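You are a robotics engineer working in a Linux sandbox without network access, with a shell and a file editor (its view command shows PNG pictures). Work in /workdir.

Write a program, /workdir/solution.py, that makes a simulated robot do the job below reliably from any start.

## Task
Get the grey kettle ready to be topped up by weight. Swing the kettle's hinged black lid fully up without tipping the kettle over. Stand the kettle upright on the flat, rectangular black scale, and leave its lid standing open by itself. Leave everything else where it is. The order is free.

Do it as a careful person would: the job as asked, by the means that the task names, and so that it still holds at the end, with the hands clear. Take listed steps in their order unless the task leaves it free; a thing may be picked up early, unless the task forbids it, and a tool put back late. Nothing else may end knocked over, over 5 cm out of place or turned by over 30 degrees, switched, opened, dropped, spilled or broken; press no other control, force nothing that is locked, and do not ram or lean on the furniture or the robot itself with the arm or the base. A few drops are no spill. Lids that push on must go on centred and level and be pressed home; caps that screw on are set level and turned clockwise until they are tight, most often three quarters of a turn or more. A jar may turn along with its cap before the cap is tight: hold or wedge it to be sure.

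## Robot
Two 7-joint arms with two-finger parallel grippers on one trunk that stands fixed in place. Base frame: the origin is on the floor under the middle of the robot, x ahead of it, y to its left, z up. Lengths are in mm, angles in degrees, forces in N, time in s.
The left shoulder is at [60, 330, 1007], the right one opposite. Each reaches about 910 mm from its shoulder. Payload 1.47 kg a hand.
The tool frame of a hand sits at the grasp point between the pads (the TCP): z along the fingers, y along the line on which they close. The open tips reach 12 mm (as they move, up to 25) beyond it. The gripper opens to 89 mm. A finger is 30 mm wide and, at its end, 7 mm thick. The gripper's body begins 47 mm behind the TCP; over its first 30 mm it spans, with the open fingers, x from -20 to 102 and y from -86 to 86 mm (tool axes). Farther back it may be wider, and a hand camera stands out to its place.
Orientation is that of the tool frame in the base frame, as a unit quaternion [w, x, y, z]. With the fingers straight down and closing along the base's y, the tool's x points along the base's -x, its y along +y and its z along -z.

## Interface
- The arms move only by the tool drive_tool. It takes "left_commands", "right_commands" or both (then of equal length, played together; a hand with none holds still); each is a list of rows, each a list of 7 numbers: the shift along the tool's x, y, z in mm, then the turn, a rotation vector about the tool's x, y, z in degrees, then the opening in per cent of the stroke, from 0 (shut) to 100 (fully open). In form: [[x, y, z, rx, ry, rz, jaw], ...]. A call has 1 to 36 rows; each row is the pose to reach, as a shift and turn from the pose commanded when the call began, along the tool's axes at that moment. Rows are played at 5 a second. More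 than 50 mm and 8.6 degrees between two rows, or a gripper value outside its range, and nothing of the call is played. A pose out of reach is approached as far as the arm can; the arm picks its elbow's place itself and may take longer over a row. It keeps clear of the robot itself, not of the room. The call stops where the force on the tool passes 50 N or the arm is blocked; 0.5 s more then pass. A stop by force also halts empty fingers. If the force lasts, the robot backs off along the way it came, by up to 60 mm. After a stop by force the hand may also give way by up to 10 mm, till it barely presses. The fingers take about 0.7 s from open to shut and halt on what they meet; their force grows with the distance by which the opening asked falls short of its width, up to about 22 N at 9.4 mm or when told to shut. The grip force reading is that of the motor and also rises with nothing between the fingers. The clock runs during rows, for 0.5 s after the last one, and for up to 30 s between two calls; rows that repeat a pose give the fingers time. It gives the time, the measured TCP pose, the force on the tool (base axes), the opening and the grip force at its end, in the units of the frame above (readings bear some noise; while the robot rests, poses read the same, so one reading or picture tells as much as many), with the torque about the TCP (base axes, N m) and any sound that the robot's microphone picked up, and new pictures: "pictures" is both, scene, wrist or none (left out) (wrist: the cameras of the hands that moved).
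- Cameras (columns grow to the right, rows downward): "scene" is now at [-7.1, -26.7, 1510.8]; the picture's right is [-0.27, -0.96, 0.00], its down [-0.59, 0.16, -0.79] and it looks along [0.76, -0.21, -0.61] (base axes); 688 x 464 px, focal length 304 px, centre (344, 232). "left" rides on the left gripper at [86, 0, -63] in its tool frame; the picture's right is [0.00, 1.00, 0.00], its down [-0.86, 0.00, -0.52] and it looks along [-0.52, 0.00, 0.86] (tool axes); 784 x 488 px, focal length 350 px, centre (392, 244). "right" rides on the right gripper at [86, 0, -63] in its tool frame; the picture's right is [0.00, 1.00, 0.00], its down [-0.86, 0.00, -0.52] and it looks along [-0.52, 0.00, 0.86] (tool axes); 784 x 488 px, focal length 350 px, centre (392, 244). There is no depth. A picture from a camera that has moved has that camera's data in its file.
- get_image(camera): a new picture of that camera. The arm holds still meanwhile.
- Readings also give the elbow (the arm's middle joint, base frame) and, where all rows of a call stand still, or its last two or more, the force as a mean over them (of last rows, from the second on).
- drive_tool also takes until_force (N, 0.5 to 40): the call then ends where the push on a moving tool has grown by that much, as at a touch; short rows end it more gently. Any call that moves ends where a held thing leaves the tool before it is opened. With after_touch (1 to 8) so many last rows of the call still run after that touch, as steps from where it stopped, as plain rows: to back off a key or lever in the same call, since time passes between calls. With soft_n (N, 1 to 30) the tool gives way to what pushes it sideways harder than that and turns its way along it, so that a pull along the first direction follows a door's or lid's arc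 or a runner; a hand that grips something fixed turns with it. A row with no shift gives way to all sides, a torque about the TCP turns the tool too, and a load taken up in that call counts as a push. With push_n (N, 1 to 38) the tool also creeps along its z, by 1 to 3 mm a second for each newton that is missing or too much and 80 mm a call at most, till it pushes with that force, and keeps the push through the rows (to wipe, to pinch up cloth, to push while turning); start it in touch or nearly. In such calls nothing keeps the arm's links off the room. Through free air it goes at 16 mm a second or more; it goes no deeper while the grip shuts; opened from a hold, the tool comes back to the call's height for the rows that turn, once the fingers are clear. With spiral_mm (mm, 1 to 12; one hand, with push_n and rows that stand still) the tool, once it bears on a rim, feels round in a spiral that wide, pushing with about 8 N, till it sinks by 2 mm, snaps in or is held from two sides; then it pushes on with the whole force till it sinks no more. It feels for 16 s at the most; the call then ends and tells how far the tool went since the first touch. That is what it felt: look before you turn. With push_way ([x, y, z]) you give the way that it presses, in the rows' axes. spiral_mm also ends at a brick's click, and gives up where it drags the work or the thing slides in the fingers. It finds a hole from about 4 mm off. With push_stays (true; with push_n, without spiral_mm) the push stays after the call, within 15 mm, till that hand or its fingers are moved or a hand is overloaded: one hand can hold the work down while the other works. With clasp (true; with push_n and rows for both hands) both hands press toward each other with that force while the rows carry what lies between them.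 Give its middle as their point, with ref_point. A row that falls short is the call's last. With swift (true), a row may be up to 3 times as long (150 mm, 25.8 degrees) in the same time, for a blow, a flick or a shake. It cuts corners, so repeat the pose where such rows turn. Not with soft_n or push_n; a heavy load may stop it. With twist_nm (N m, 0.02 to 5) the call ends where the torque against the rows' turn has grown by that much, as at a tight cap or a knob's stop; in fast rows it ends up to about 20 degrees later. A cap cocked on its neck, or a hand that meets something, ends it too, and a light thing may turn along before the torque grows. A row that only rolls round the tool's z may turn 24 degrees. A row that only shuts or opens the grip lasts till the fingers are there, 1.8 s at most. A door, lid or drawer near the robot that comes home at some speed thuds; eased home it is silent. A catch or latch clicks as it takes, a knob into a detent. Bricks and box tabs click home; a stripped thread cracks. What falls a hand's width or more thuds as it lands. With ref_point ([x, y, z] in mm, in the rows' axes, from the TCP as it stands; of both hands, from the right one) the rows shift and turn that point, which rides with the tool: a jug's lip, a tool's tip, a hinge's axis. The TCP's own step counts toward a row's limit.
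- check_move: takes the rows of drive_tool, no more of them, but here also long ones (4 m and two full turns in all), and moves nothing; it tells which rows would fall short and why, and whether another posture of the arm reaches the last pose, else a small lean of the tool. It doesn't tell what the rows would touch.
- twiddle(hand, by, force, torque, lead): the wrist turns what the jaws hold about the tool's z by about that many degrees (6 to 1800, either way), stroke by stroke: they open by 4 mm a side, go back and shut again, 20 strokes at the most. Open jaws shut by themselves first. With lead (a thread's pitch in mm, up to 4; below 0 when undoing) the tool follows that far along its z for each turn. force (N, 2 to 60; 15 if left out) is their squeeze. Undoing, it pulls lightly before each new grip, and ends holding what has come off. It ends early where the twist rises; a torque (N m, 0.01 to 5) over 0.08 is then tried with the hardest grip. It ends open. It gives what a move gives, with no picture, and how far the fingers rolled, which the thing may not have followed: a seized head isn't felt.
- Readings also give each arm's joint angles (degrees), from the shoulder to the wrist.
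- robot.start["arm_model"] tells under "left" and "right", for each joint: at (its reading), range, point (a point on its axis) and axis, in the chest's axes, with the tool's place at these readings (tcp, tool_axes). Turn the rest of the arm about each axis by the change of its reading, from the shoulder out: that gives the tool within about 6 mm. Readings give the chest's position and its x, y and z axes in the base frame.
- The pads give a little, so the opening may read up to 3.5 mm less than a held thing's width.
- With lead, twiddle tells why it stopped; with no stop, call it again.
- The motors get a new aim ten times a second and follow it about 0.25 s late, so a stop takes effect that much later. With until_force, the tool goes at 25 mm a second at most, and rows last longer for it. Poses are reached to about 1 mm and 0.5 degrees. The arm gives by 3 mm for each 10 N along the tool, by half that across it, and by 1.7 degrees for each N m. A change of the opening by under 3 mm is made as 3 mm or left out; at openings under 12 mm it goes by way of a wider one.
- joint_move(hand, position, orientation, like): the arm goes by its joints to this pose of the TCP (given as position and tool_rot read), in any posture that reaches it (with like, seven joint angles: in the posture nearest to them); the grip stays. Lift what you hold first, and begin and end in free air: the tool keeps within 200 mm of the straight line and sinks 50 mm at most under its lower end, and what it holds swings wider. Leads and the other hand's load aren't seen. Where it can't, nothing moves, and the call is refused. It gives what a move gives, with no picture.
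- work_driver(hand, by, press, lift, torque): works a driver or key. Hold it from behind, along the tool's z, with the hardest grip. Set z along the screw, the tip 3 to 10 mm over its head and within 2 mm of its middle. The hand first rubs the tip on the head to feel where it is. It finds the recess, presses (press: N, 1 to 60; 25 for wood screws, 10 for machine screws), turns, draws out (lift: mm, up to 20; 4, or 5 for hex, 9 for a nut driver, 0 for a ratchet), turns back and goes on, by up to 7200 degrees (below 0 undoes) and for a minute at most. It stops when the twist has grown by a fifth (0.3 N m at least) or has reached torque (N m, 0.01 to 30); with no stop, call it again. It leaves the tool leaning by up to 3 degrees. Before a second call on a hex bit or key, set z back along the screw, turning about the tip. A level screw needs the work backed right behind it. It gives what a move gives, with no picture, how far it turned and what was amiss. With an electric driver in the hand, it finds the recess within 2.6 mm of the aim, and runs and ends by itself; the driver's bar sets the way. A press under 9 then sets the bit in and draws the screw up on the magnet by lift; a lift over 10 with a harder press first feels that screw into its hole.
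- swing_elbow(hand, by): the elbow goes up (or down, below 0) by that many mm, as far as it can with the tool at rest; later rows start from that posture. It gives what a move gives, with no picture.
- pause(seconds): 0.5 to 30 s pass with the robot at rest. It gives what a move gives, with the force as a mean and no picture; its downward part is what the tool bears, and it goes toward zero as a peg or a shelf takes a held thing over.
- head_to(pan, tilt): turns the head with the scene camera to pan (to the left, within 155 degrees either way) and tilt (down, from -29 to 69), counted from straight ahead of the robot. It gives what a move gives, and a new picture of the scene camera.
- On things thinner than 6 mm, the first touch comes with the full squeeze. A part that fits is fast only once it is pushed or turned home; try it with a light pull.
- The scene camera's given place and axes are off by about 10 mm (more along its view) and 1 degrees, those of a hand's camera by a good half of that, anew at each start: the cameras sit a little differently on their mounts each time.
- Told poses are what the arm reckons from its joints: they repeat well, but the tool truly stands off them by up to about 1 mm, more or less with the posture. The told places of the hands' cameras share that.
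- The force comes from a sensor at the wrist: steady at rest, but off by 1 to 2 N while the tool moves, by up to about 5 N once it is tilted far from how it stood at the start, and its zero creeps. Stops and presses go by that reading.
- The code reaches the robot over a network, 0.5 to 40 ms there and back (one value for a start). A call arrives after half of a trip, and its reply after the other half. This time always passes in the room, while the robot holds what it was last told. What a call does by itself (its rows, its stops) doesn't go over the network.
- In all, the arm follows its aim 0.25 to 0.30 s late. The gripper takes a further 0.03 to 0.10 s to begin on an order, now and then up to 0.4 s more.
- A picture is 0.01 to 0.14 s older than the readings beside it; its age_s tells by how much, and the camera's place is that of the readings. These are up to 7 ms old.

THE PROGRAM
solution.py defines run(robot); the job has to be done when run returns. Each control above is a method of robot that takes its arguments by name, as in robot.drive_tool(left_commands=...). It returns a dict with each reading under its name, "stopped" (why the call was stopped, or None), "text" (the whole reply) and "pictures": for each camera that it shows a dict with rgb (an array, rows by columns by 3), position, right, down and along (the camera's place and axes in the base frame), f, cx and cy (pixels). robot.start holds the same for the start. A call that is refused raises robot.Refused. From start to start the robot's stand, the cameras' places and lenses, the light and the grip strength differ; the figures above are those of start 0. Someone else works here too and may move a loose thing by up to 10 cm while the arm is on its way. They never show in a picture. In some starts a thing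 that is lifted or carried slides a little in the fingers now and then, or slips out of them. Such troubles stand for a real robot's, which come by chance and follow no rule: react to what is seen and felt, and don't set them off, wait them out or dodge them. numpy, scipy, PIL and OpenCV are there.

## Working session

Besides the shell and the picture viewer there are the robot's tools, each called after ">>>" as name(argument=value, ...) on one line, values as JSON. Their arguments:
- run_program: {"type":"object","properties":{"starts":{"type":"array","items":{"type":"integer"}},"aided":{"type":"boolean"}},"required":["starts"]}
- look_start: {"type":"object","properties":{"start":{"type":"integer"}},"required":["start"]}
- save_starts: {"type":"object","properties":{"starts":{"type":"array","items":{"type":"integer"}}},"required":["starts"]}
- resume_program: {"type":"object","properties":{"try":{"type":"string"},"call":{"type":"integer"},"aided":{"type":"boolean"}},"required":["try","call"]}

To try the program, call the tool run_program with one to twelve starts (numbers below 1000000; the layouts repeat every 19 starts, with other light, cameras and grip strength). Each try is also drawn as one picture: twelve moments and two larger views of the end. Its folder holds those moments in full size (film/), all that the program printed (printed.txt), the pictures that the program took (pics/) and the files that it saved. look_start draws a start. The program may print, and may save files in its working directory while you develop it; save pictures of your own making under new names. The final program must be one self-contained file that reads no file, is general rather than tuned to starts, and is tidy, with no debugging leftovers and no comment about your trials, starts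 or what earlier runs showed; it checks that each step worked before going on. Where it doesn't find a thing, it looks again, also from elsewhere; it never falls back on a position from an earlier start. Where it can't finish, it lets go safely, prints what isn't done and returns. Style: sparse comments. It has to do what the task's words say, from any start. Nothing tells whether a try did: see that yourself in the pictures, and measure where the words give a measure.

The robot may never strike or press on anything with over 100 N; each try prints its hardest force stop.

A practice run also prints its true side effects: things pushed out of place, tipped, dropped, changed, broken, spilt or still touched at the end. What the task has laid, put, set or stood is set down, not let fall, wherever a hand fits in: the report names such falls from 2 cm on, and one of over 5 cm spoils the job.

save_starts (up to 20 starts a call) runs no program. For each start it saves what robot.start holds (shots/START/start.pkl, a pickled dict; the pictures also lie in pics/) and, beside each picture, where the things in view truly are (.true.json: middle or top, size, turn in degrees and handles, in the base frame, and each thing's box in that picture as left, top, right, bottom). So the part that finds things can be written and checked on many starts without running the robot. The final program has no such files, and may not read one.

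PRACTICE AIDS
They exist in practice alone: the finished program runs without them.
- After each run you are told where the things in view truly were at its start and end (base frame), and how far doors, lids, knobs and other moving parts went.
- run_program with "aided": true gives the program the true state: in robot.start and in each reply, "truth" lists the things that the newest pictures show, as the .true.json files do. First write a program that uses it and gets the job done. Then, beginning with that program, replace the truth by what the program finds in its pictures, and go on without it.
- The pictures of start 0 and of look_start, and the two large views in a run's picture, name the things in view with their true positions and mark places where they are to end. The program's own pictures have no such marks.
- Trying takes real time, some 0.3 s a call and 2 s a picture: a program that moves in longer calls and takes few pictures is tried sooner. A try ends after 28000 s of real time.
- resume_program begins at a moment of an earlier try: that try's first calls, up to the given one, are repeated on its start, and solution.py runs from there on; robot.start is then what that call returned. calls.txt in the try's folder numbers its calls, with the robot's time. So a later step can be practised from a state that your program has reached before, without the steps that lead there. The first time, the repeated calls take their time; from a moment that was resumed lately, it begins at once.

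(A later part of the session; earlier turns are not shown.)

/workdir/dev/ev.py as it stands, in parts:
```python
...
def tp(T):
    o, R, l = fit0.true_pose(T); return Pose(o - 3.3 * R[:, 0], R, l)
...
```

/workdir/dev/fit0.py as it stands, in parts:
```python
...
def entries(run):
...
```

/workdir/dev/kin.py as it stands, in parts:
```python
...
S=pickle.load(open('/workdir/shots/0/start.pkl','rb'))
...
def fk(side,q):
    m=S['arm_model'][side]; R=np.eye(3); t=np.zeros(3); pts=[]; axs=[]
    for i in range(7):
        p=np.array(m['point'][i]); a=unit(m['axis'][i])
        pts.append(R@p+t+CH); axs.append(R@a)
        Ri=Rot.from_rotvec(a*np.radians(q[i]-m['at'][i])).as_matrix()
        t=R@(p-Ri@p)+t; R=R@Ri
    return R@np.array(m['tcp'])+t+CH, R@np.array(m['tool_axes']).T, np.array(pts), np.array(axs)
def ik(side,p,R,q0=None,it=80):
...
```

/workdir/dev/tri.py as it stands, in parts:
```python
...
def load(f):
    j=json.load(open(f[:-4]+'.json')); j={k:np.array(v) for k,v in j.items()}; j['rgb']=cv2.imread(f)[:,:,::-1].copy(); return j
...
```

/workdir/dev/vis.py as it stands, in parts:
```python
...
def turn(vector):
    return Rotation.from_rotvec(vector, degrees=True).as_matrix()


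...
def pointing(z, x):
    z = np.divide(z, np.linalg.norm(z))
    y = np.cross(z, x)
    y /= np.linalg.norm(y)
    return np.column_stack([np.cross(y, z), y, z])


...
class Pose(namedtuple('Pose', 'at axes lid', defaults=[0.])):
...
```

```bash
cd /workdir && cat dev/lib0.py dev/e9.py && cat dev/ev.py dev/ev2.py
```

```text
import pickle
import numpy as np
from scipy.spatial.transform import Rotation as Rot
np.set_printoptions(precision=1, suppress=True, linewidth=160)
UP = np.array([0., 0., 1.])
def unit(v):
    v = np.asarray(v, float); return v / np.linalg.norm(v)
def frame(z, x):
    z = unit(z); x = np.asarray(x, float); x = unit(x - z * (x @ z))
    return np.column_stack([x, np.cross(z, x), z])
def rv(v): return Rot.from_rotvec(np.radians(v)).as_matrix()
def quat(R):
    q = Rot.from_matrix(R).as_quat(); return [float(q[3]), float(q[0]), float(q[1]), float(q[2])]
CAM_P = np.array([86., 0, -63]); CAM_A = unit([-.516, 0, .856])
CAM_R = np.column_stack([[0, 1, 0], np.cross(CAM_A, [0, 1, 0]), CAM_A])
def view_pose(eye, at, down):
    a = unit(np.array(at, float) - eye); d = np.asarray(down, float); d = unit(d - a * (d @ a))
    R = np.column_stack([np.cross(d, a), d, a]) @ CAM_R.T
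    return np.array(eye, float) - R @ CAM_P, R
class Arm:
    def __init__(s, robot, side):
        s.robot, s.side = robot, side
        s.read(robot.start); s.sync(); s.jaw = min(100, s.width / .888)
    def read(s, r):
        s.r = r; n = s.side
        s.pos = np.array(r[n + '_position']); q = r[n + '_tool_rot']
        s.rot = Rot.from_quat([q[1], q[2], q[3], q[0]]).as_matrix()
        s.force = np.array(r[n + '_wrist_force']); s.torque = np.array(r[n + '_wrist_torque'])
        s.width = r[n + '_width']; s.grip = r[n + '_grasp_force']; s.joints = r[n + '_joint angles']
    def sync(s): s.p, s.R = s.pos.copy(), s.rot.copy()
    def row(s, p, R, jaw):
        return [*map(float, s.R.T @ (p - s.p)), *map(float, np.degrees(Rot.from_matrix(s.R.T @ R).as_rotvec())), float(jaw)]
    def play(s, poses, **kw):
        r = s.robot.drive_tool(**{s.side + '_commands': [s.row(*q) for q in poses]}, **kw)
        s.read(r); s.jaw = poses[-1][2]
        if r['stopped'] or 'out of reach' in r['text']: s.sync(); 'as was asked' in r['text'] or print('  !!', s.side, r['stopped'], [l[:150] for l in r['text'].splitlines() if 'reach' in l])
        else: s.p, s.R = np.array(poses[-1][0], float), poses[-1][1]
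        return r
    def line(s, p=None, R=None, jaw=None, step=40, turn=8, hold=0):
        p = s.p if p is None else np.array(p, float); R = s.R if R is None else R; jaw = s.jaw if jaw is None else jaw
        w = Rot.from_matrix(s.R.T @ R).as_rotvec()
        n = int(max(1, np.ceil(np.linalg.norm(p - s.p) / step), np.ceil(np.degrees(np.linalg.norm(w)) / turn)))
        return [(s.p + (p - s.p) * k / n, s.R @ Rot.from_rotvec(w * k / n).as_matrix(), jaw) for k in range(1, n + 1)] + [(p, R, jaw)] * hold
    def go(s, p=None, R=None, jaw=None, step=40, turn=8, hold=0, **kw):
        P = s.line(p, R, jaw, step, turn, hold)
        for i in range(0, len(P), 36):
            r = s.play(P[i:i + 36], **kw)
            if r['stopped'] or 'out of reach' in r['text']: break
        return r
    def check(s, p, R):
        return s.robot.check_move(**{s.side + '_commands': [s.row(np.array(p, float), R, s.jaw)]})
    def show(s, tag=''):
        print(tag, s.side, 't', s.r['time_s'], 'pos', s.pos, 'err', s.pos - s.p, 'rerr', np.degrees(Rot.from_matrix(s.rot @ s.R.T).as_rotvec()), 'F', s.force, 'T', np.round(s.torque * 1000), 'w', s.width, s.grip, 'stop', s.r['stopped'], s.r.get('sound', ''))
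def truth(r):
    t = r['truth']
    if isinstance(t, dict): t = t.get('things', t)
    return {x['name']: x for x in t}
def kframe(T):
    k, l = T['kettle'], T['kettle lid']
    a = np.radians(k['yaw']); u = np.array([np.cos(a), np.sin(a), 0])
    o = np.array(l['pivot']) - 62 * u; o[2] = k['foot_top_z'][0]
    return o, np.column_stack([u, np.cross(UP, u), UP])
def tshow(r):
    T = truth(r)
    k = T.get('kettle', {}); l = T.get('kettle lid', {})
    print('    truth', k.get('centre'), k.get('yaw'), 'tilt', k.get('tilt'), k.get('foot_top_z'), 'lid', l.get('now'), l.get('handles'), l.get('pivot'), l.get('axis'), [x for x in r['text'].splitlines() if 'sound' in x or 'hear' in x])
def mean(A):
    r = A.robot.pause(seconds=.5); A.read(r); return A.force.copy()
LOG = []
def run(robot):
    L, A = Arm(robot, 'left'), Arm(robot, 'right')
    T = truth(robot.start)
    last = [None]
    def look(tag, *cams):
        for c in cams:
            r = robot.get_image(camera=c); T.update(truth(r))
            LOG.append(dict(tag=tag, cam=c, r=r, arms={a.side: (a.pos, a.rot, a.width, a.joints) for a in (L, A)}))
        k, l, s = T['kettle'], T['kettle lid'], T['kitchen scale pan']
        st = (k['centre'], k['yaw'], k['tilt'], k['foot_top_z'][0], round(l['now']), s['top'], s['yaw'])
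        if st != last[0]: print(tag, *st)
        last[0] = st
        return kframe(T)
    def follow(tag, stages):
        for _ in range(4):
            o, K = kframe(T); trail = []
            for i, (moves, cams) in enumerate(stages):
                for arm, p, R, jaw in moves:
                    trail.append((arm, arm.p.copy(), arm.R.copy()))
                    arm.go(o + K @ p, K @ R, jaw=jaw, step=30, hold=1)
                o2, K2 = look(tag + str(i), *cams)
                d = np.linalg.norm(o2 - o) + 100 * np.linalg.norm(K2[:, 0] - K[:, 0])
                if d > 8:
                    for arm, p, R in trail[:len(stages[0][0]) - 1:-1]: arm.go(p, R, step=30)
                    break
            else:
                return o2, K2
    try: job(robot, L, A, T, look, follow)
    finally:
        LOG.append(dict(tag='start', cam='all', r=robot.start))
        pickle.dump(LOG, open('log.pkl', 'wb'))
def job(robot, L, A, T, look, follow):
    az, pit = np.radians(20), np.radians(12)
    RLk = frame([np.cos(az) * np.cos(pit), np.sin(az) * np.cos(pit), -np.sin(pit)], [np.sin(az), -np.cos(az), 0])
    RRk = frame([0, .5, -.866], [0, -1, 0]); gk = np.array([-14, 0, 225]) - RRk @ [5, 0, 16]
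    B = ('left', 'right')
    o, K = follow('lid', [([(L, [-200, -70, 330], RLk, 0), (A, [10, -110, 380], RRk, 55)], B),
                          ([(L, [-130, -25, 250], RLk, 0), (A, gk - RRk[:, 2] * 70, RRk, 55)], B),
                          ([(L, [-80, -5, 228], RLk, 0)], ('right',))])
    f0 = mean(L)
    L.go(o + K @ [-80, -5, 200], step=3, until_force=4); z = ((L.pos - o) @ K)[2]
    L.go(L.p - UP * 10, step=3, hold=2); print('press', round(z, 1), mean(L) - f0)
    o, K = look('pressed', 'right')
    g, R0 = o + K @ gk, K @ RRk
    A.go(g, R0, hold=1, step=15); fa = mean(A)
    A.go(jaw=0, hold=1); w = A.width
    piv = o + K @ [62, 0, 199]; a0 = 0; F = []; E = []
    for a1 in (4, 12, 45, 76, 82):
        P = []
        for a in np.linspace(a0, a1, int((a1 - a0) / 4) + 2)[1:]:
            Q = rv(K[:, 1] * a); P.append((piv + Q @ (g - piv), Q @ R0, 0))
        r = A.play(P + P[-1:] * 2); a0 = a1; L.read(r); F.append(np.linalg.norm(A.force - fa)); E.append(r['right_elbow'])
    print('knob', w, A.width, np.array(F), np.array(A.joints).round())
    A.go(jaw=55, hold=1); A.go(A.p - A.R[:, 2] * 45)
    look('open', 'right')
    L.go(L.p + UP * 30, step=8); L.go(o + K @ [-170, -60, 280]); L.go(o + K @ [-190, -90, 420])
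    A.go(A.p + UP * 100)
    p, R = view_pose(np.array([130., -200, 500]), [-90, 0, 100], [0, 1, 0])
    A.go(o + K @ p, K @ R, jaw=100)
    o, K = look('free', 'left', 'right')
    RHk = rv([0, 0, 5]) @ rv([-8, 0, 0]) @ frame([0, 1, 0], [1, 0, 0]); hk = np.array([86, 0, 180]) - RHk[:, 2] * 3
    RF = rv([0, 0, -15]) @ rv([-22, 0, 0]) @ RHk
    try:
        r = robot.joint_move(hand='left', position=list(map(float, o + K @ [20, -170, 390])), orientation=quat(K @ RF), like=[110, 25, -55, 110, -85, 50, 50])
        L.read(r); L.sync(); print('jm', np.round(L.joints), r['stopped'], r['time_s'])
    except robot.Refused as e: print('refused', e); return
    o, K = follow('grip', [([(L, [20, -170, 390], RF, 60)], B),
                           ([(L, [60, -175, 290], rv([0, 0, -12]) @ rv([-12, 0, 0]) @ RHk, 60)], ('left',)),
                           ([(L, [85, -140, 210], rv([0, 0, -8]) @ RHk, 60)], B),
                           ([(L, hk - RHk[:, 2] * 60, RHk, 60)], B)])
    j0 = np.array(L.joints).round()
    g, R0 = o + K @ hk, K @ RHk
    f0 = mean(L); t0 = L.torque.copy()
    def ft(tag): f = mean(L) - f0; print('  ', tag, f @ K, ((L.torque - t0) @ K * 1000).round(), L.width)
    L.go(g, R0, step=15, hold=1)
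    L.go(jaw=0, hold=1); ft('shut')
    look('shut', 'left')
    Q = rv(K[:, 1] * 4.5)
    L.go(g + UP * 12, Q @ R0, step=4, hold=1)
    L.go(g + UP * 30, step=6, hold=1); ft('up'); look('up', 'right', 'left', 'scene')
    d = np.array(T['kitchen scale pan']['top']) - o; d[2] = 0
    L.go(g + UP * 30 + d / 2, step=20, hold=1); ft('half'); look('half', 'right')
    d = np.array(T['kitchen scale pan']['top']) - o; d[2] = 0
    L.go(g + UP * 30 + d, step=20, hold=1); ft('over'); o2, _ = look('over', 'right', 'left', 'scene'); j1 = np.array(L.joints).round()
    z0 = L.p[2]; L.go(L.p - UP * 24, step=2, until_force=6.5); ft('down %.1f' % (z0 - L.p[2]))
    for _ in range(5):
        if (mean(L) - f0)[2] > -2: break
        L.go(L.p - UP * 1.5); ft('more')
    L.go(jaw=60, hold=1); L.go(L.p - L.R[:, 2] * 90, step=20); print(j0, j1)
    look('out', 'right', 'left')
    L.go(L.p + K @ [0, -50, 60])
    look('end', 'right', 'left', 'scene')
import sys, time, pickle, glob
sys.path.insert(0, '/workdir/dev')
from vis import *
import fit0
np.set_printoptions(precision=1, suppress=True, linewidth=170)
def told(pic): return Pose(np.array(pic['position'], float), np.column_stack([pic['right'], pic['down'], pic['along']]))
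def tp(T):
    o, R, l = fit0.true_pose(T); return Pose(o - 3.3 * R[:, 0], R, l)
def shot_of(e, mount):
    tool = told(e['pic']) @ CAMERA.inverse(); blocks = []
    for side, a in e['arms'].items():
        b = hand_blocks(a[2])
        blocks += [tool @ x for x in b[:4]] if side == e['cam'] else [Pose(a[0], a[1]) @ x for x in b]
    return Shot(e['pic'], tool @ mount).without(blocks)
if __name__ == '__main__':
    runs, cams, fix = pickle.load(open('/workdir/dev/fix.pkl', 'rb')); rel = []
    for ri, r in enumerate(runs):
        E = fit0.entries(r)
        for e in E:
            a = e['arms'][e['cam']]; c = Pose(a[0], a[1]).inverse() @ told(e['pic']); rel.append(np.r_[c.at, c.axes[:, 2] * 1000])
        for cam in ('left', 'right'):
            print(r[-12:], cam, 'BA', fix[cams.index((ri, cam))][:6].round(1))
            for e in [e for e in E if e['cam'] == cam and e['tag'] in ('start', 'lid0', 'grip0')]:
                t = time.time(); m = fit_camera(e['pic'], e['arms'][cam][2])
                print('      ', e['arms'][cam][2], np.r_[m.pose.at - CAMERA.at, turn_between(CAMERA.axes, m.pose.axes)], round(m.share, 2), m.count, round(time.time() - t, 2))
    print(np.mean(rel, 0).round(2).tolist(), np.std(rel, 0))
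import sys; sys.path.insert(0,'/workdir/dev')
from ev import *
import json
for n in map(int, sys.argv[1:]):
    st = pickle.load(open(f'/workdir/shots/{n}/start.pkl', 'rb')); T = {}
    for f in glob.glob(f'/workdir/shots/{n}/pics/*.true.json'):
        j = json.load(open(f)); T.update({x['name']: x for x in (j['things'] if isinstance(j, dict) else j)})
    arms = {s: (np.array(st[s + '_position']), Rotation.from_quat(np.roll(st[s + '_tool_rot'], -1)).as_matrix(), st[s + '_width']) for s in ('left', 'right')}
    t = time.time(); shots = []; cs = []
    for c in ('left', 'right'):
        m = fit_camera(st['pictures'][c], arms[c][2]); cs.append(m.share)
        shots.append(shot_of(dict(pic=st['pictures'][c], cam=c, arms=arms), m.pose))
    k = search_kettle(shots, places_ahead(780), span(60, 20)); t1 = time.time(); K = tp(T)
    s = search_scale([x.without(blocks_of(KETTLE, k.pose)) for x in shots], places_ahead(k.pose.at[2])); S = Pose(*fit0.scale_pose(T))
    print(n, np.array(cs) * 100, 'K', k.pose.at - K.at, turn_between(K.axes, k.pose.axes), round(k.pose.lid), round(k.share, 2), k.count, 'S', s.pose.at - S.at, turn_between(S.axes, s.pose.axes)[2].round(1), round(s.share, 2), s.count, 't', round(t1 - t, 1), round(time.time() - t1, 1), flush=True)
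```

```bash
cd /workdir && export OMP_NUM_THREADS=1 OPENBLAS_NUM_THREADS=1 && ls shots runs && (python3 dev/ev2.py 0 1 2 3 4 5 6 7 8 9 > /tmp/a.txt & python3 dev/ev2.py 10 11 12 13 14 15 16 17 18 > /tmp/b.txt; wait; cat /tmp/a.txt /tmp/b.txt); sed -n 1,200p dev/fit0.py | grep -n "def true_pose" -A 25; cat dev/kin.py
```

```text
runs:
002_start4
003_start1
004_start1
005_start1
006_start1
006_start3
007_start1
008_start1
009_start0
009_start13
009_start8
010_start0
011_start0
011_start1
011_start2
011_start3
012_start0
012_start1
012_start12
012_start4
012_start9

shots:
0
1
10
11
12
13
14
15
16
17
18
2
3
4
5
6
7
8
9
0 [88.9 78.6] K [ 1.4 -1.5 -7.7] [-0.4  0.   0.3] 0 0.9 222 S [ 2.3  1.4 -7.9] 0.1 0.87 155 t 3.3 2.6
1 [81.9 98.2] K [ 0.1  1.8 -0.5] [0.4 0.1 0.2] 1 0.88 247 S [ 0.5  1.2 -1.5] 0.0 0.99 204 t 3.8 3.1
2 [83.6 89.3] K [ 0.2 -2.   1.1] [-0.2  0.1 -0.5] 0 0.92 216 S [ 0.6 -2.2 -0.7] -0.6 0.99 179 t 3.2 3.0
3 [84.4 83.9] K [ 1.3 -3.1 -0.5] [0.1 0.1 0.3] 0 0.93 258 S [ 3.1 -2.2 -3.8] -0.1 0.95 176 t 3.6 3.0
4 [79.5 95.8] K [10.5 -8.5 -6.6] [-2.3 -2.  -2. ] 0 0.65 155 S [ 9.3 -3.7 -3.8] -0.3 0.71 129 t 3.8 2.7
5 [90.5 85.3] K [ 1.5  5.4 -5.2] [2.3 1.  1.4] 0 0.68 186 S [ 1.9  6.3 -5. ] 0.7 0.68 123 t 3.5 2.6
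6 [88.1 69. ] K [-0.4  0.1 -0.7] [0.1 0.1 0.2] 0 0.91 209 S [-0.4  0.1 -1. ] 0.0 1.0 165 t 3.1 2.6
7 [83.7 99. ] K [ 1.5  3.6 -7.3] [0.5 0.2 0.6] 0 0.8 223 S [ 0.8  5.8 -7.2] -0.3 0.98 196 t 3.3 2.7
8 [87.9 77.8] K [ 0.2 -0.1 -4.3] [-0.   0.4  0.3] 0 0.93 239 S [ 0.8  1.5 -7. ] -0.1 0.99 174 t 3.2 2.2
9 [75.  86.6] K [ 0.8 -1.6 -1.6] [ 0.   0.1 -0. ] 0 0.9 209 S [ 1.5 -1.  -3.4] -0.3 1.0 191 t 3.6 2.7
10 [89.7 88.3] K [ 1.  -1.9 -1.8] [0.1 0.1 0.3] 0 0.66 145 S [-7.  -3.  -3.4] 179.9 0.8 137 t 3.6 3.1
11 [68.2 72.1] K [ 5.1  0.4 -5.1] [0.6 0.3 0.7] 0 0.87 242 S [ 4.9  3.1 -7.1] 0.3 0.8 155 t 3.6 2.8
12 [84.3 73.9] K [ 3.5 -0.3 -4.2] [ 0.1  0.2 -0. ] 1 0.94 205 S [ 2.1  0.5 -3.8] -0.1 0.99 175 t 3.1 2.8
13 [80.7 81.8] K [-2.8  0.   2.2] [-0.2 -0.2 -0.5] 0 0.91 256 S [-2.2 -1.5  1. ] -0.6 0.95 192 t 3.8 3.5
14 [78.6 69. ] K [-2.1  3.  -0. ] [ 0.2 -0.   0.3] 0 0.9 251 S [-1.6  2.  -2.7] -0.0 0.99 183 t 4.2 3.0
15 [80.9 89. ] K [-0.2 -2.1 -5.3] [0.2 0.7 0.4] 0 0.94 255 S [ 2.  -0.3 -8.2] 0.2 0.97 176 t 3.4 2.8
16 [77.5 87.3] K [-3.8 -1.4 -1. ] [-0.3  0.8 -0.3] 3 0.75 196 S [-3.3 -0.6 -1.3] -0.2 0.82 155 t 3.2 2.6
17 [83.5 79.6] K [ 2.4 -2.6 -0.1] [0.3 0.  0.7] 0 0.67 144 S [-0.6 -0.1 -3.4] 0.3 0.74 131 t 3.2 2.6
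18 [99.1 74.6] K [-2.6  1.1  1.6] [ 0.2 -0.2 -0.4] 0 0.91 223 S [-3.4 -1.2  1.1] -0.4 1.0 162 t 3.0 2.6
101:def true_pose(T):
102-    k, l = T['kettle'], T['kettle lid']; ax = unit(l['axis']); a = (np.arctan2(-ax[0], ax[1]) + np.radians(k['yaw'])) / 2
103-    u = np.array([np.cos(a), np.sin(a), 0])
104-    o = (np.array(l['pivot']) - 58.3 * u + np.array(k['centre']) - 28.2 * u) / 2; o[2] = k['foot_top_z'][0]
105-    return o, np.column_stack([u, np.cross(UP, u), UP]), l['now']
106-def draw(shot, outs, z=1):
107-    im = cv2.resize((255 * (shot.pic['rgb'] / 255) ** .6).astype('u1'), None, fx=z, fy=z, interpolation=cv2.INTER_CUBIC)
108-    for out in outs:
109-        for u, v in (shot.project(out[:, :3]) + .5) * z: im[int(v), int(u)] = (255, 0, 0); im[int(v) - 1:int(v) + 1, int(u) - 1:int(u) + 1] = (255, 0, 0)
110-    cv2.drawContours(im, cv2.findContours(cv2.resize(shot.mask, None, fx=z, fy=z), cv2.RETR_LIST, 1)[0], -1, (0, 160, 0), 1)
111-    return im
112-if __name__ == '__main__':
113-    E = entries('/workdir/runs/012_start0'); kp = build(M.kettle(M.P0)); ims = []
114-    for i in (2, 3, 5, 9, 13, 14):
115-        e = E[i]; s = shot_of(e); a = e['arms'][e['cam']]
116-        ims.append(draw(s, [outline(s, kp, true_pose(e['T']), np.array([62, 0, 199.])), outline(s, build(M.fingers(M.P0, a[2])), (a[0], a[1], 0), np.zeros(3), masked=False)]))
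117-    cv2.imwrite('/workdir/pics/z.png', np.vstack([np.hstack(ims[i:i + 2]) for i in (0, 2, 4)])[:, :, ::-1])
118-    T = E[0]['T']; print(T['kettle lid'], T['kettle'])
import pickle, numpy as np
from scipy.spatial.transform import Rotation as Rot
from scipy.optimize import least_squares
from lib0 import *
S=pickle.load(open('/workdir/shots/0/start.pkl','rb'))
CH=np.array([0,0,1007.])
def fk(side,q):
    m=S['arm_model'][side]; R=np.eye(3); t=np.zeros(3); pts=[]; axs=[]
    for i in range(7):
        p=np.array(m['point'][i]); a=unit(m['axis'][i])
        pts.append(R@p+t+CH); axs.append(R@a)
        Ri=Rot.from_rotvec(a*np.radians(q[i]-m['at'][i])).as_matrix()
        t=R@(p-Ri@p)+t; R=R@Ri
    return R@np.array(m['tcp'])+t+CH, R@np.array(m['tool_axes']).T, np.array(pts), np.array(axs)
def ik(side,p,R,q0=None,it=80):
    m=S['arm_model'][side]; q=np.array(m['at'] if q0 is None else q0,float); rg=np.array(m['range'])
    for k in range(it):
        pp,RR,pts,axs=fk(side,q)
        e=np.r_[(p-pp)/300,Rot.from_matrix(R@RR.T).as_rotvec()]
        if np.abs(e).max()<1e-4: break
        J=np.vstack([np.cross(axs,pp-pts).T/300,axs.T])
        d=J.T@np.linalg.solve(J@J.T+2e-3*np.eye(6),e); d*=min(1,.2/np.abs(d).max())
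        q=np.clip(q+np.degrees(d),rg[:,0],rg[:,1])
    return q,np.linalg.norm(e[:3])*300,np.degrees(np.linalg.norm(e[3:]))
if __name__=='__main__':
    p,R,pts,ax=fk('right',[74.0, -65.8, -28.5, 139.1, -47.2, 73.1, -159.5]); print(p,quat(R),pts)
    for i in range(6): print(np.linalg.norm(pts[i+1]-pts[i]))
    best=max((np.linalg.norm(fk('right',[0,0,0,a,0,0,0])[2][4]-[60,-330,1007]),a) for a in range(0,60)); print(best)
```

View /workdir/start0/pics/000_scene.png

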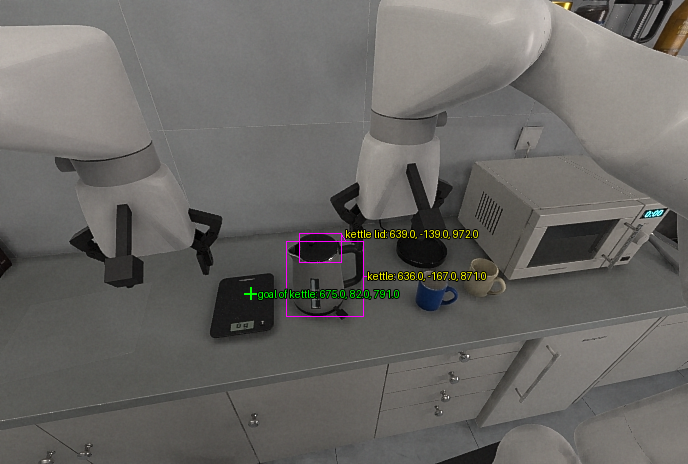

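```bash
cd /workdir/dev && export OMP_NUM_THREADS=1 OPENBLAS_NUM_THREADS=1 && cat > /tmp/j.py <<'E'
import sys; sys.path.insert(0,'/workdir/dev')
from ev import *
import kin
for r in ['012_start0','012_start4','012_start9']:
    E = fit0.entries('/workdir/runs/'+r); last=None
    print(r)
    for e in E:
        if e['tag']==last: continue
        last=e['tag']; k=tp(e['T']); 
        if r!='012_start4' and e['tag'] not in ('lid0','open','grip0','over'): continue
        a=e['arms']
        if len(a['left'])<4: continue
        pl=kin.fk('left',a['left'][3])[2]; 
        print(' ',e['tag'],k.at.round(),round(e['T']['kettle']['yaw']),'L',np.round(a['left'][3]).astype(int),'el',pl[3].round(),'wr',pl[5].round(),'R',np.round(a['right'][3]).astype(int))
E
python3 /tmp/j.py; python3 kin.py | tail -8; grep -h "moved\|someone\|Someone" ../runs/01*/*.txt | head
```

```text
012_start0
  lid0 [ 639. -136.  773.] -95 L [ 113  -59  -81  123   22   18 -175] el [ 205.  535. 1166.] wr [ 451.  285. 1148.] R [  65  -15  -30  110  -30   62 -132]
  open [ 639. -136.  773.] -95 L [ 143  -81  -97  108  -20    5 -155] el [ 324.  461. 1045.] wr [ 511.  168. 1000.] R [ -90   85   95  136  -28   11 -150]
  grip0 [ 639. -136.  773.] -95 L [ 65   0  -6 106 -63  43 -11] el [  89.  283. 1300.] wr [ 273.  -15. 1277.] R [ -66   44  109   79  -16   99 -139]
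  over [674.  83. 799.] -95 L [  48   24  -11  109 -123   46   50] el [ 179.  213. 1254.] wr [ 427.   37. 1078.] R [ -66   44  109   79  -16   99 -139]
012_start4
  start [644. -84. 773.] -90 L [  42  -13   -8   80   -2  112 -147] el [  55.  344. 1304.] wr [ 298.  191. 1506.] R [  76  -25  -30   81  -14  119 -139]
  lid0 [644. -84. 773.] -90 L [ 103  -59  -76  130   25   16 -176] el [ 164.  557. 1169.] wr [ 420.  318. 1148.] R [  73  -12  -36  106  -28   61 -135]
  lid1 [644. -84. 773.] -90 L [ 124  -72  -91  124   -4    4 -162] el [ 259.  533. 1096.] wr [ 466.  253. 1051.] R [  69    7  -42  104  -13   46 -144]
  lid2 [644. -84. 773.] -90 L [ 135  -76  -96  116  -17    1 -153] el [ 299.  495. 1073.] wr [ 490.  206. 1017.] R [  69    7  -42  104  -13   46 -144]
  pressed [644. -84. 773.] -90 L [ 135  -79  -97  116  -19    0 -154] el [ 301.  497. 1057.] wr [489. 207. 999.] R [  69    7  -42  104  -13   46 -144]
  open [644. -85. 773.] -90 L [ 135  -79  -97  116  -19    0 -154] el [ 302.  496. 1057.] wr [490. 205. 999.] R [ -82   83   94  131  -22   12 -154]
  free [644. -84. 773.] -90 L [ 104  -66  -68  127  -12   19 -137] el [ 170.  569. 1146.] wr [ 415.  322. 1194.] R [ -54   42  102   72  -16  100 -142]
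  grip0 [644. -84. 773.] -90 L [113  -5 -53 109 -68  49  -6] el [  97.  309. 1302.] wr [ 273.    7. 1281.] R [ -54   42  102   72  -16  100 -142]
  grip1 [644. -84. 773.] -90 L [113  14 -56 113 -80  41  23] el [  61.  220. 1284.] wr [ 258.  -49. 1176.] R [ -54   42  102   72  -16  100 -142]
  grip2 [713. -38. 773.] -83 L [106  38 -53 106 -86  41  46] el [  44.  120. 1217.] wr [ 272. -104. 1072.] R [ -54   42  102   72  -16  100 -142]
  grip0 [714. -37. 773.] -83 L [108   7 -62 103 -56  41 -13] el [  85.  258. 1295.] wr [ 331.    8. 1275.] R [ -54   42  102   72  -16  100 -142]
  grip1 [714. -37. 773.] -83 L [108  28 -65 106 -67  31  16] el [  58.  167. 1256.] wr [ 323.  -46. 1168.] R [ -54   42  102   72  -16  100 -142]
  grip2 [714. -37. 773.] -83 L [101  51 -63  98 -71  30  40] el [  61.   82. 1171.] wr [ 345.  -96. 1065.] R [ -54   42  102   72  -16  100 -142]
  grip3 [714. -37. 773.] -83 L [ 83  60 -54  78 -59  38  29] el [ 134.   67. 1125.] wr [ 416. -120. 1033.] R [ -54   42  102   72  -16  100 -142]
  shut [714. -38. 773.] -83 L [ 73  66 -52  67 -56  35  26] el [ 182.   74. 1098.] wr [ 473. -106. 1021.] R [ -54   42  102   72  -16  100 -142]
  up [714. -35. 799.] -83 L [ 72  63 -51  66 -56  37  18] el [ 182.   79. 1111.] wr [ 472. -109. 1046.] R [ -54   42  102   72  -16  100 -142]
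  half [686.  51. 798.] -83 L [ 85  56 -64  92 -69  26  34] el [ 129.   80. 1153.] wr [ 449.  -32. 1063.] R [ -54   42  102   72  -16  100 -142]
  over [659. 136. 797.] -83 L [ 94  54 -76 108 -87  16  53] el [  92.   81. 1167.] wr [ 428.   35. 1080.] R [ -54   42  102   72  -16  100 -142]
  out [659. 144. 791.] -82 L [113  48 -80 122 -84  25  51] el [  21.  102. 1194.] wr [ 341.   20. 1075.] R [ -54   42  102   72  -16  100 -142]
  end [659. 144. 791.] -82 L [130  40 -92 128 -78  31  38] el [ -22.  153. 1232.] wr [ 287.   26. 1124.] R [ -54   42  102   72  -16  100 -142]
012_start9
  lid0 [616. -11. 773.] -87 L [  84  -61  -70  139   25   21 -175] el [  84.  582. 1164.] wr [ 372.  381. 1149.] R [  36   -6    5  103  -20   60 -136]
  open [616. -11. 773.] -87 L [ 120  -78  -95  130  -19   -1 -156] el [ 248.  554. 1062.] wr [ 445.  270. 1001.] R [ -75   79   94  135  -20    3 -153]
  grip0 [616. -11. 773.] -87 L [112 -23 -45 120 -79  64  -2] el [ 125.  390. 1291.] wr [ 243.   59. 1286.] R [ -50   39  101   76  -13   96 -139]
  over [623. 211. 801.] -87 L [  92   21  -64  128 -124   40   64] el [ 103.  203. 1273.] wr [ 387.  116. 1086.] R [ -50   39  101   76  -13   96 -139]
 [ 310.4 -253.8 1267.7]]
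0.0
292.98813969169464
52.54950047336335
351.16760955418437
6.355287432313019e-14
123.15607983368103
(np.float64(648.796437744028), 23)
```

```bash
cd /workdir/dev && export OMP_NUM_THREADS=1 OPENBLAS_NUM_THREADS=1 && cat > /tmp/j.py <<'E'
import sys; sys.path.insert(0,'/workdir/dev')
from ev import *
import kin, json
print(kin.S['arm_model']['left']['range'])
for n in range(19):
    T={}
    for f in glob.glob(f'/workdir/shots/{n}/pics/*.true.json'):
        j = json.load(open(f)); T.update({x['name']: x for x in (j['things'] if isinstance(j, dict) else j)})
    k=tp(T); print(n,k.at[:2].round(),round(T['kettle']['yaw']),np.round(np.array(T['kitchen scale pan']['top'])[:2]),end=' | ')
print(list(T))
def ok(side,pose,q0):
    q,e,a=kin.ik(side,pose.at,pose.axes,q0); return e<1.5 and a<.5,q
for side,q0 in (('left',[73,66,-52,67,-56,35,26]),):
  for kyaw in (-100,-90,-80):
    print(side,kyaw)
    for x in range(480,761,40):
        row=[]
        for y in range(-260,-79,20):
            K=Pose(np.array([x,y,773.]),turn(kyaw*Z)); best='  --'
            for yaw in (5,0,-5,-10,-15,-20,-30):
                R=turn(yaw*Z)@turn(-8*X)@pointing(Y,X)
                if ok(side,K@Pose(np.array([86,0,180.])-3*R[:,2],R),q0)[0]: best='%4d'%yaw; break
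            row.append(best)
        print(x,''.join(row))
E
python3 /tmp/j.py
```

```text
[[-175.0, 175.0], [-116.0, 118.0], [-175.0, 175.0], [-3.0, 181.0], [-175.0, 175.0], [-95.0, 178.0], [-175.0, 175.0]]
0 [ 639. -136.] -95 [675.  82.] | 1 [576. -66.] -94 [609. 153.] | 2 [ 603. -148.] -93 [634.  71.] | 3 [ 589. -123.] -96 [629.  94.] | 4 [644. -84.] -90 [661. 135.] | 5 [603. -93.] -96 [642. 124.] | 6 [ 609. -101.] -90 [626. 118.] | 7 [609. -93.] -94 [644. 125.] | 8 [651. -67.] -88 [661. 153.] | 9 [616. -11.] -87 [623. 210.] | 10 [612. -84.] -87 [618. 137.] | 11 [ 592. -102.] -91 [615. 117.] | 12 [650. -20.] -86 [653. 201.] | 13 [580. -55.] -91 [603. 164.] | 14 [ 607. -105.] -89 [621. 115.] | 15 [ 614. -136.] -95 [650.  82.] | 16 [583. -95.] -97 [627. 121.] | 17 [ 595. -111.] -91 [614. 108.] | 18 [601. -91.] -93 [632. 129.] | ['kettle lid', 'kettle', 'kitchen scale pan']
left -100
480    5   5   5   5   5   5   5   5   5   5
520    5   5   5   5   5   5   5   5   5   5
560    5   5   5   5   5   5   5   5   5   5
600    5   5   5   5   5   5   5   5   5   5
640    0   5   5   5   5   5   5   5   5   5
680  -15  -5   5   5   5   5   5   5   5   5
720   --  -- -10   0   5   5   5   5   5   5
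760   --  --  --  -- -10   0   5   5   5   5
left -90
480    5   5   5   5   5   5   5   5   5   5
520    0   5   5   5   5   5   5   5   5   5
560   -5   5   5   5   5   5   5   5   5   5
600  -10   0   5   5   5   5   5   5   5   5
640  -15 -10  -5   5   5   5   5   5   5   5
680   -- -20 -10  -5   0   5   5   5   5   5
720   --  --  -- -15 -10   0   5   5   5   5
760   --  --  --  --  -- -15  -5   0   5   5
left -80
480   -5   0   5   5   5   5   5   5   5   5
520  -10  -5   0   5   5   5   5   5   5   5
560  -15 -10  -5   0   5   5   5   5   5   5
600  -20 -15 -10  -5   0   5   5   5   5   5
640  -30 -20 -15 -10  -5   0   5   5   5   5
680   --  -- -30 -20 -10  -5   0   5   5   5
720   --  --  --  -- -30 -15 -10  -5   0   5
760   --  --  --  --  --  -- -30 -15 -10  -5
```

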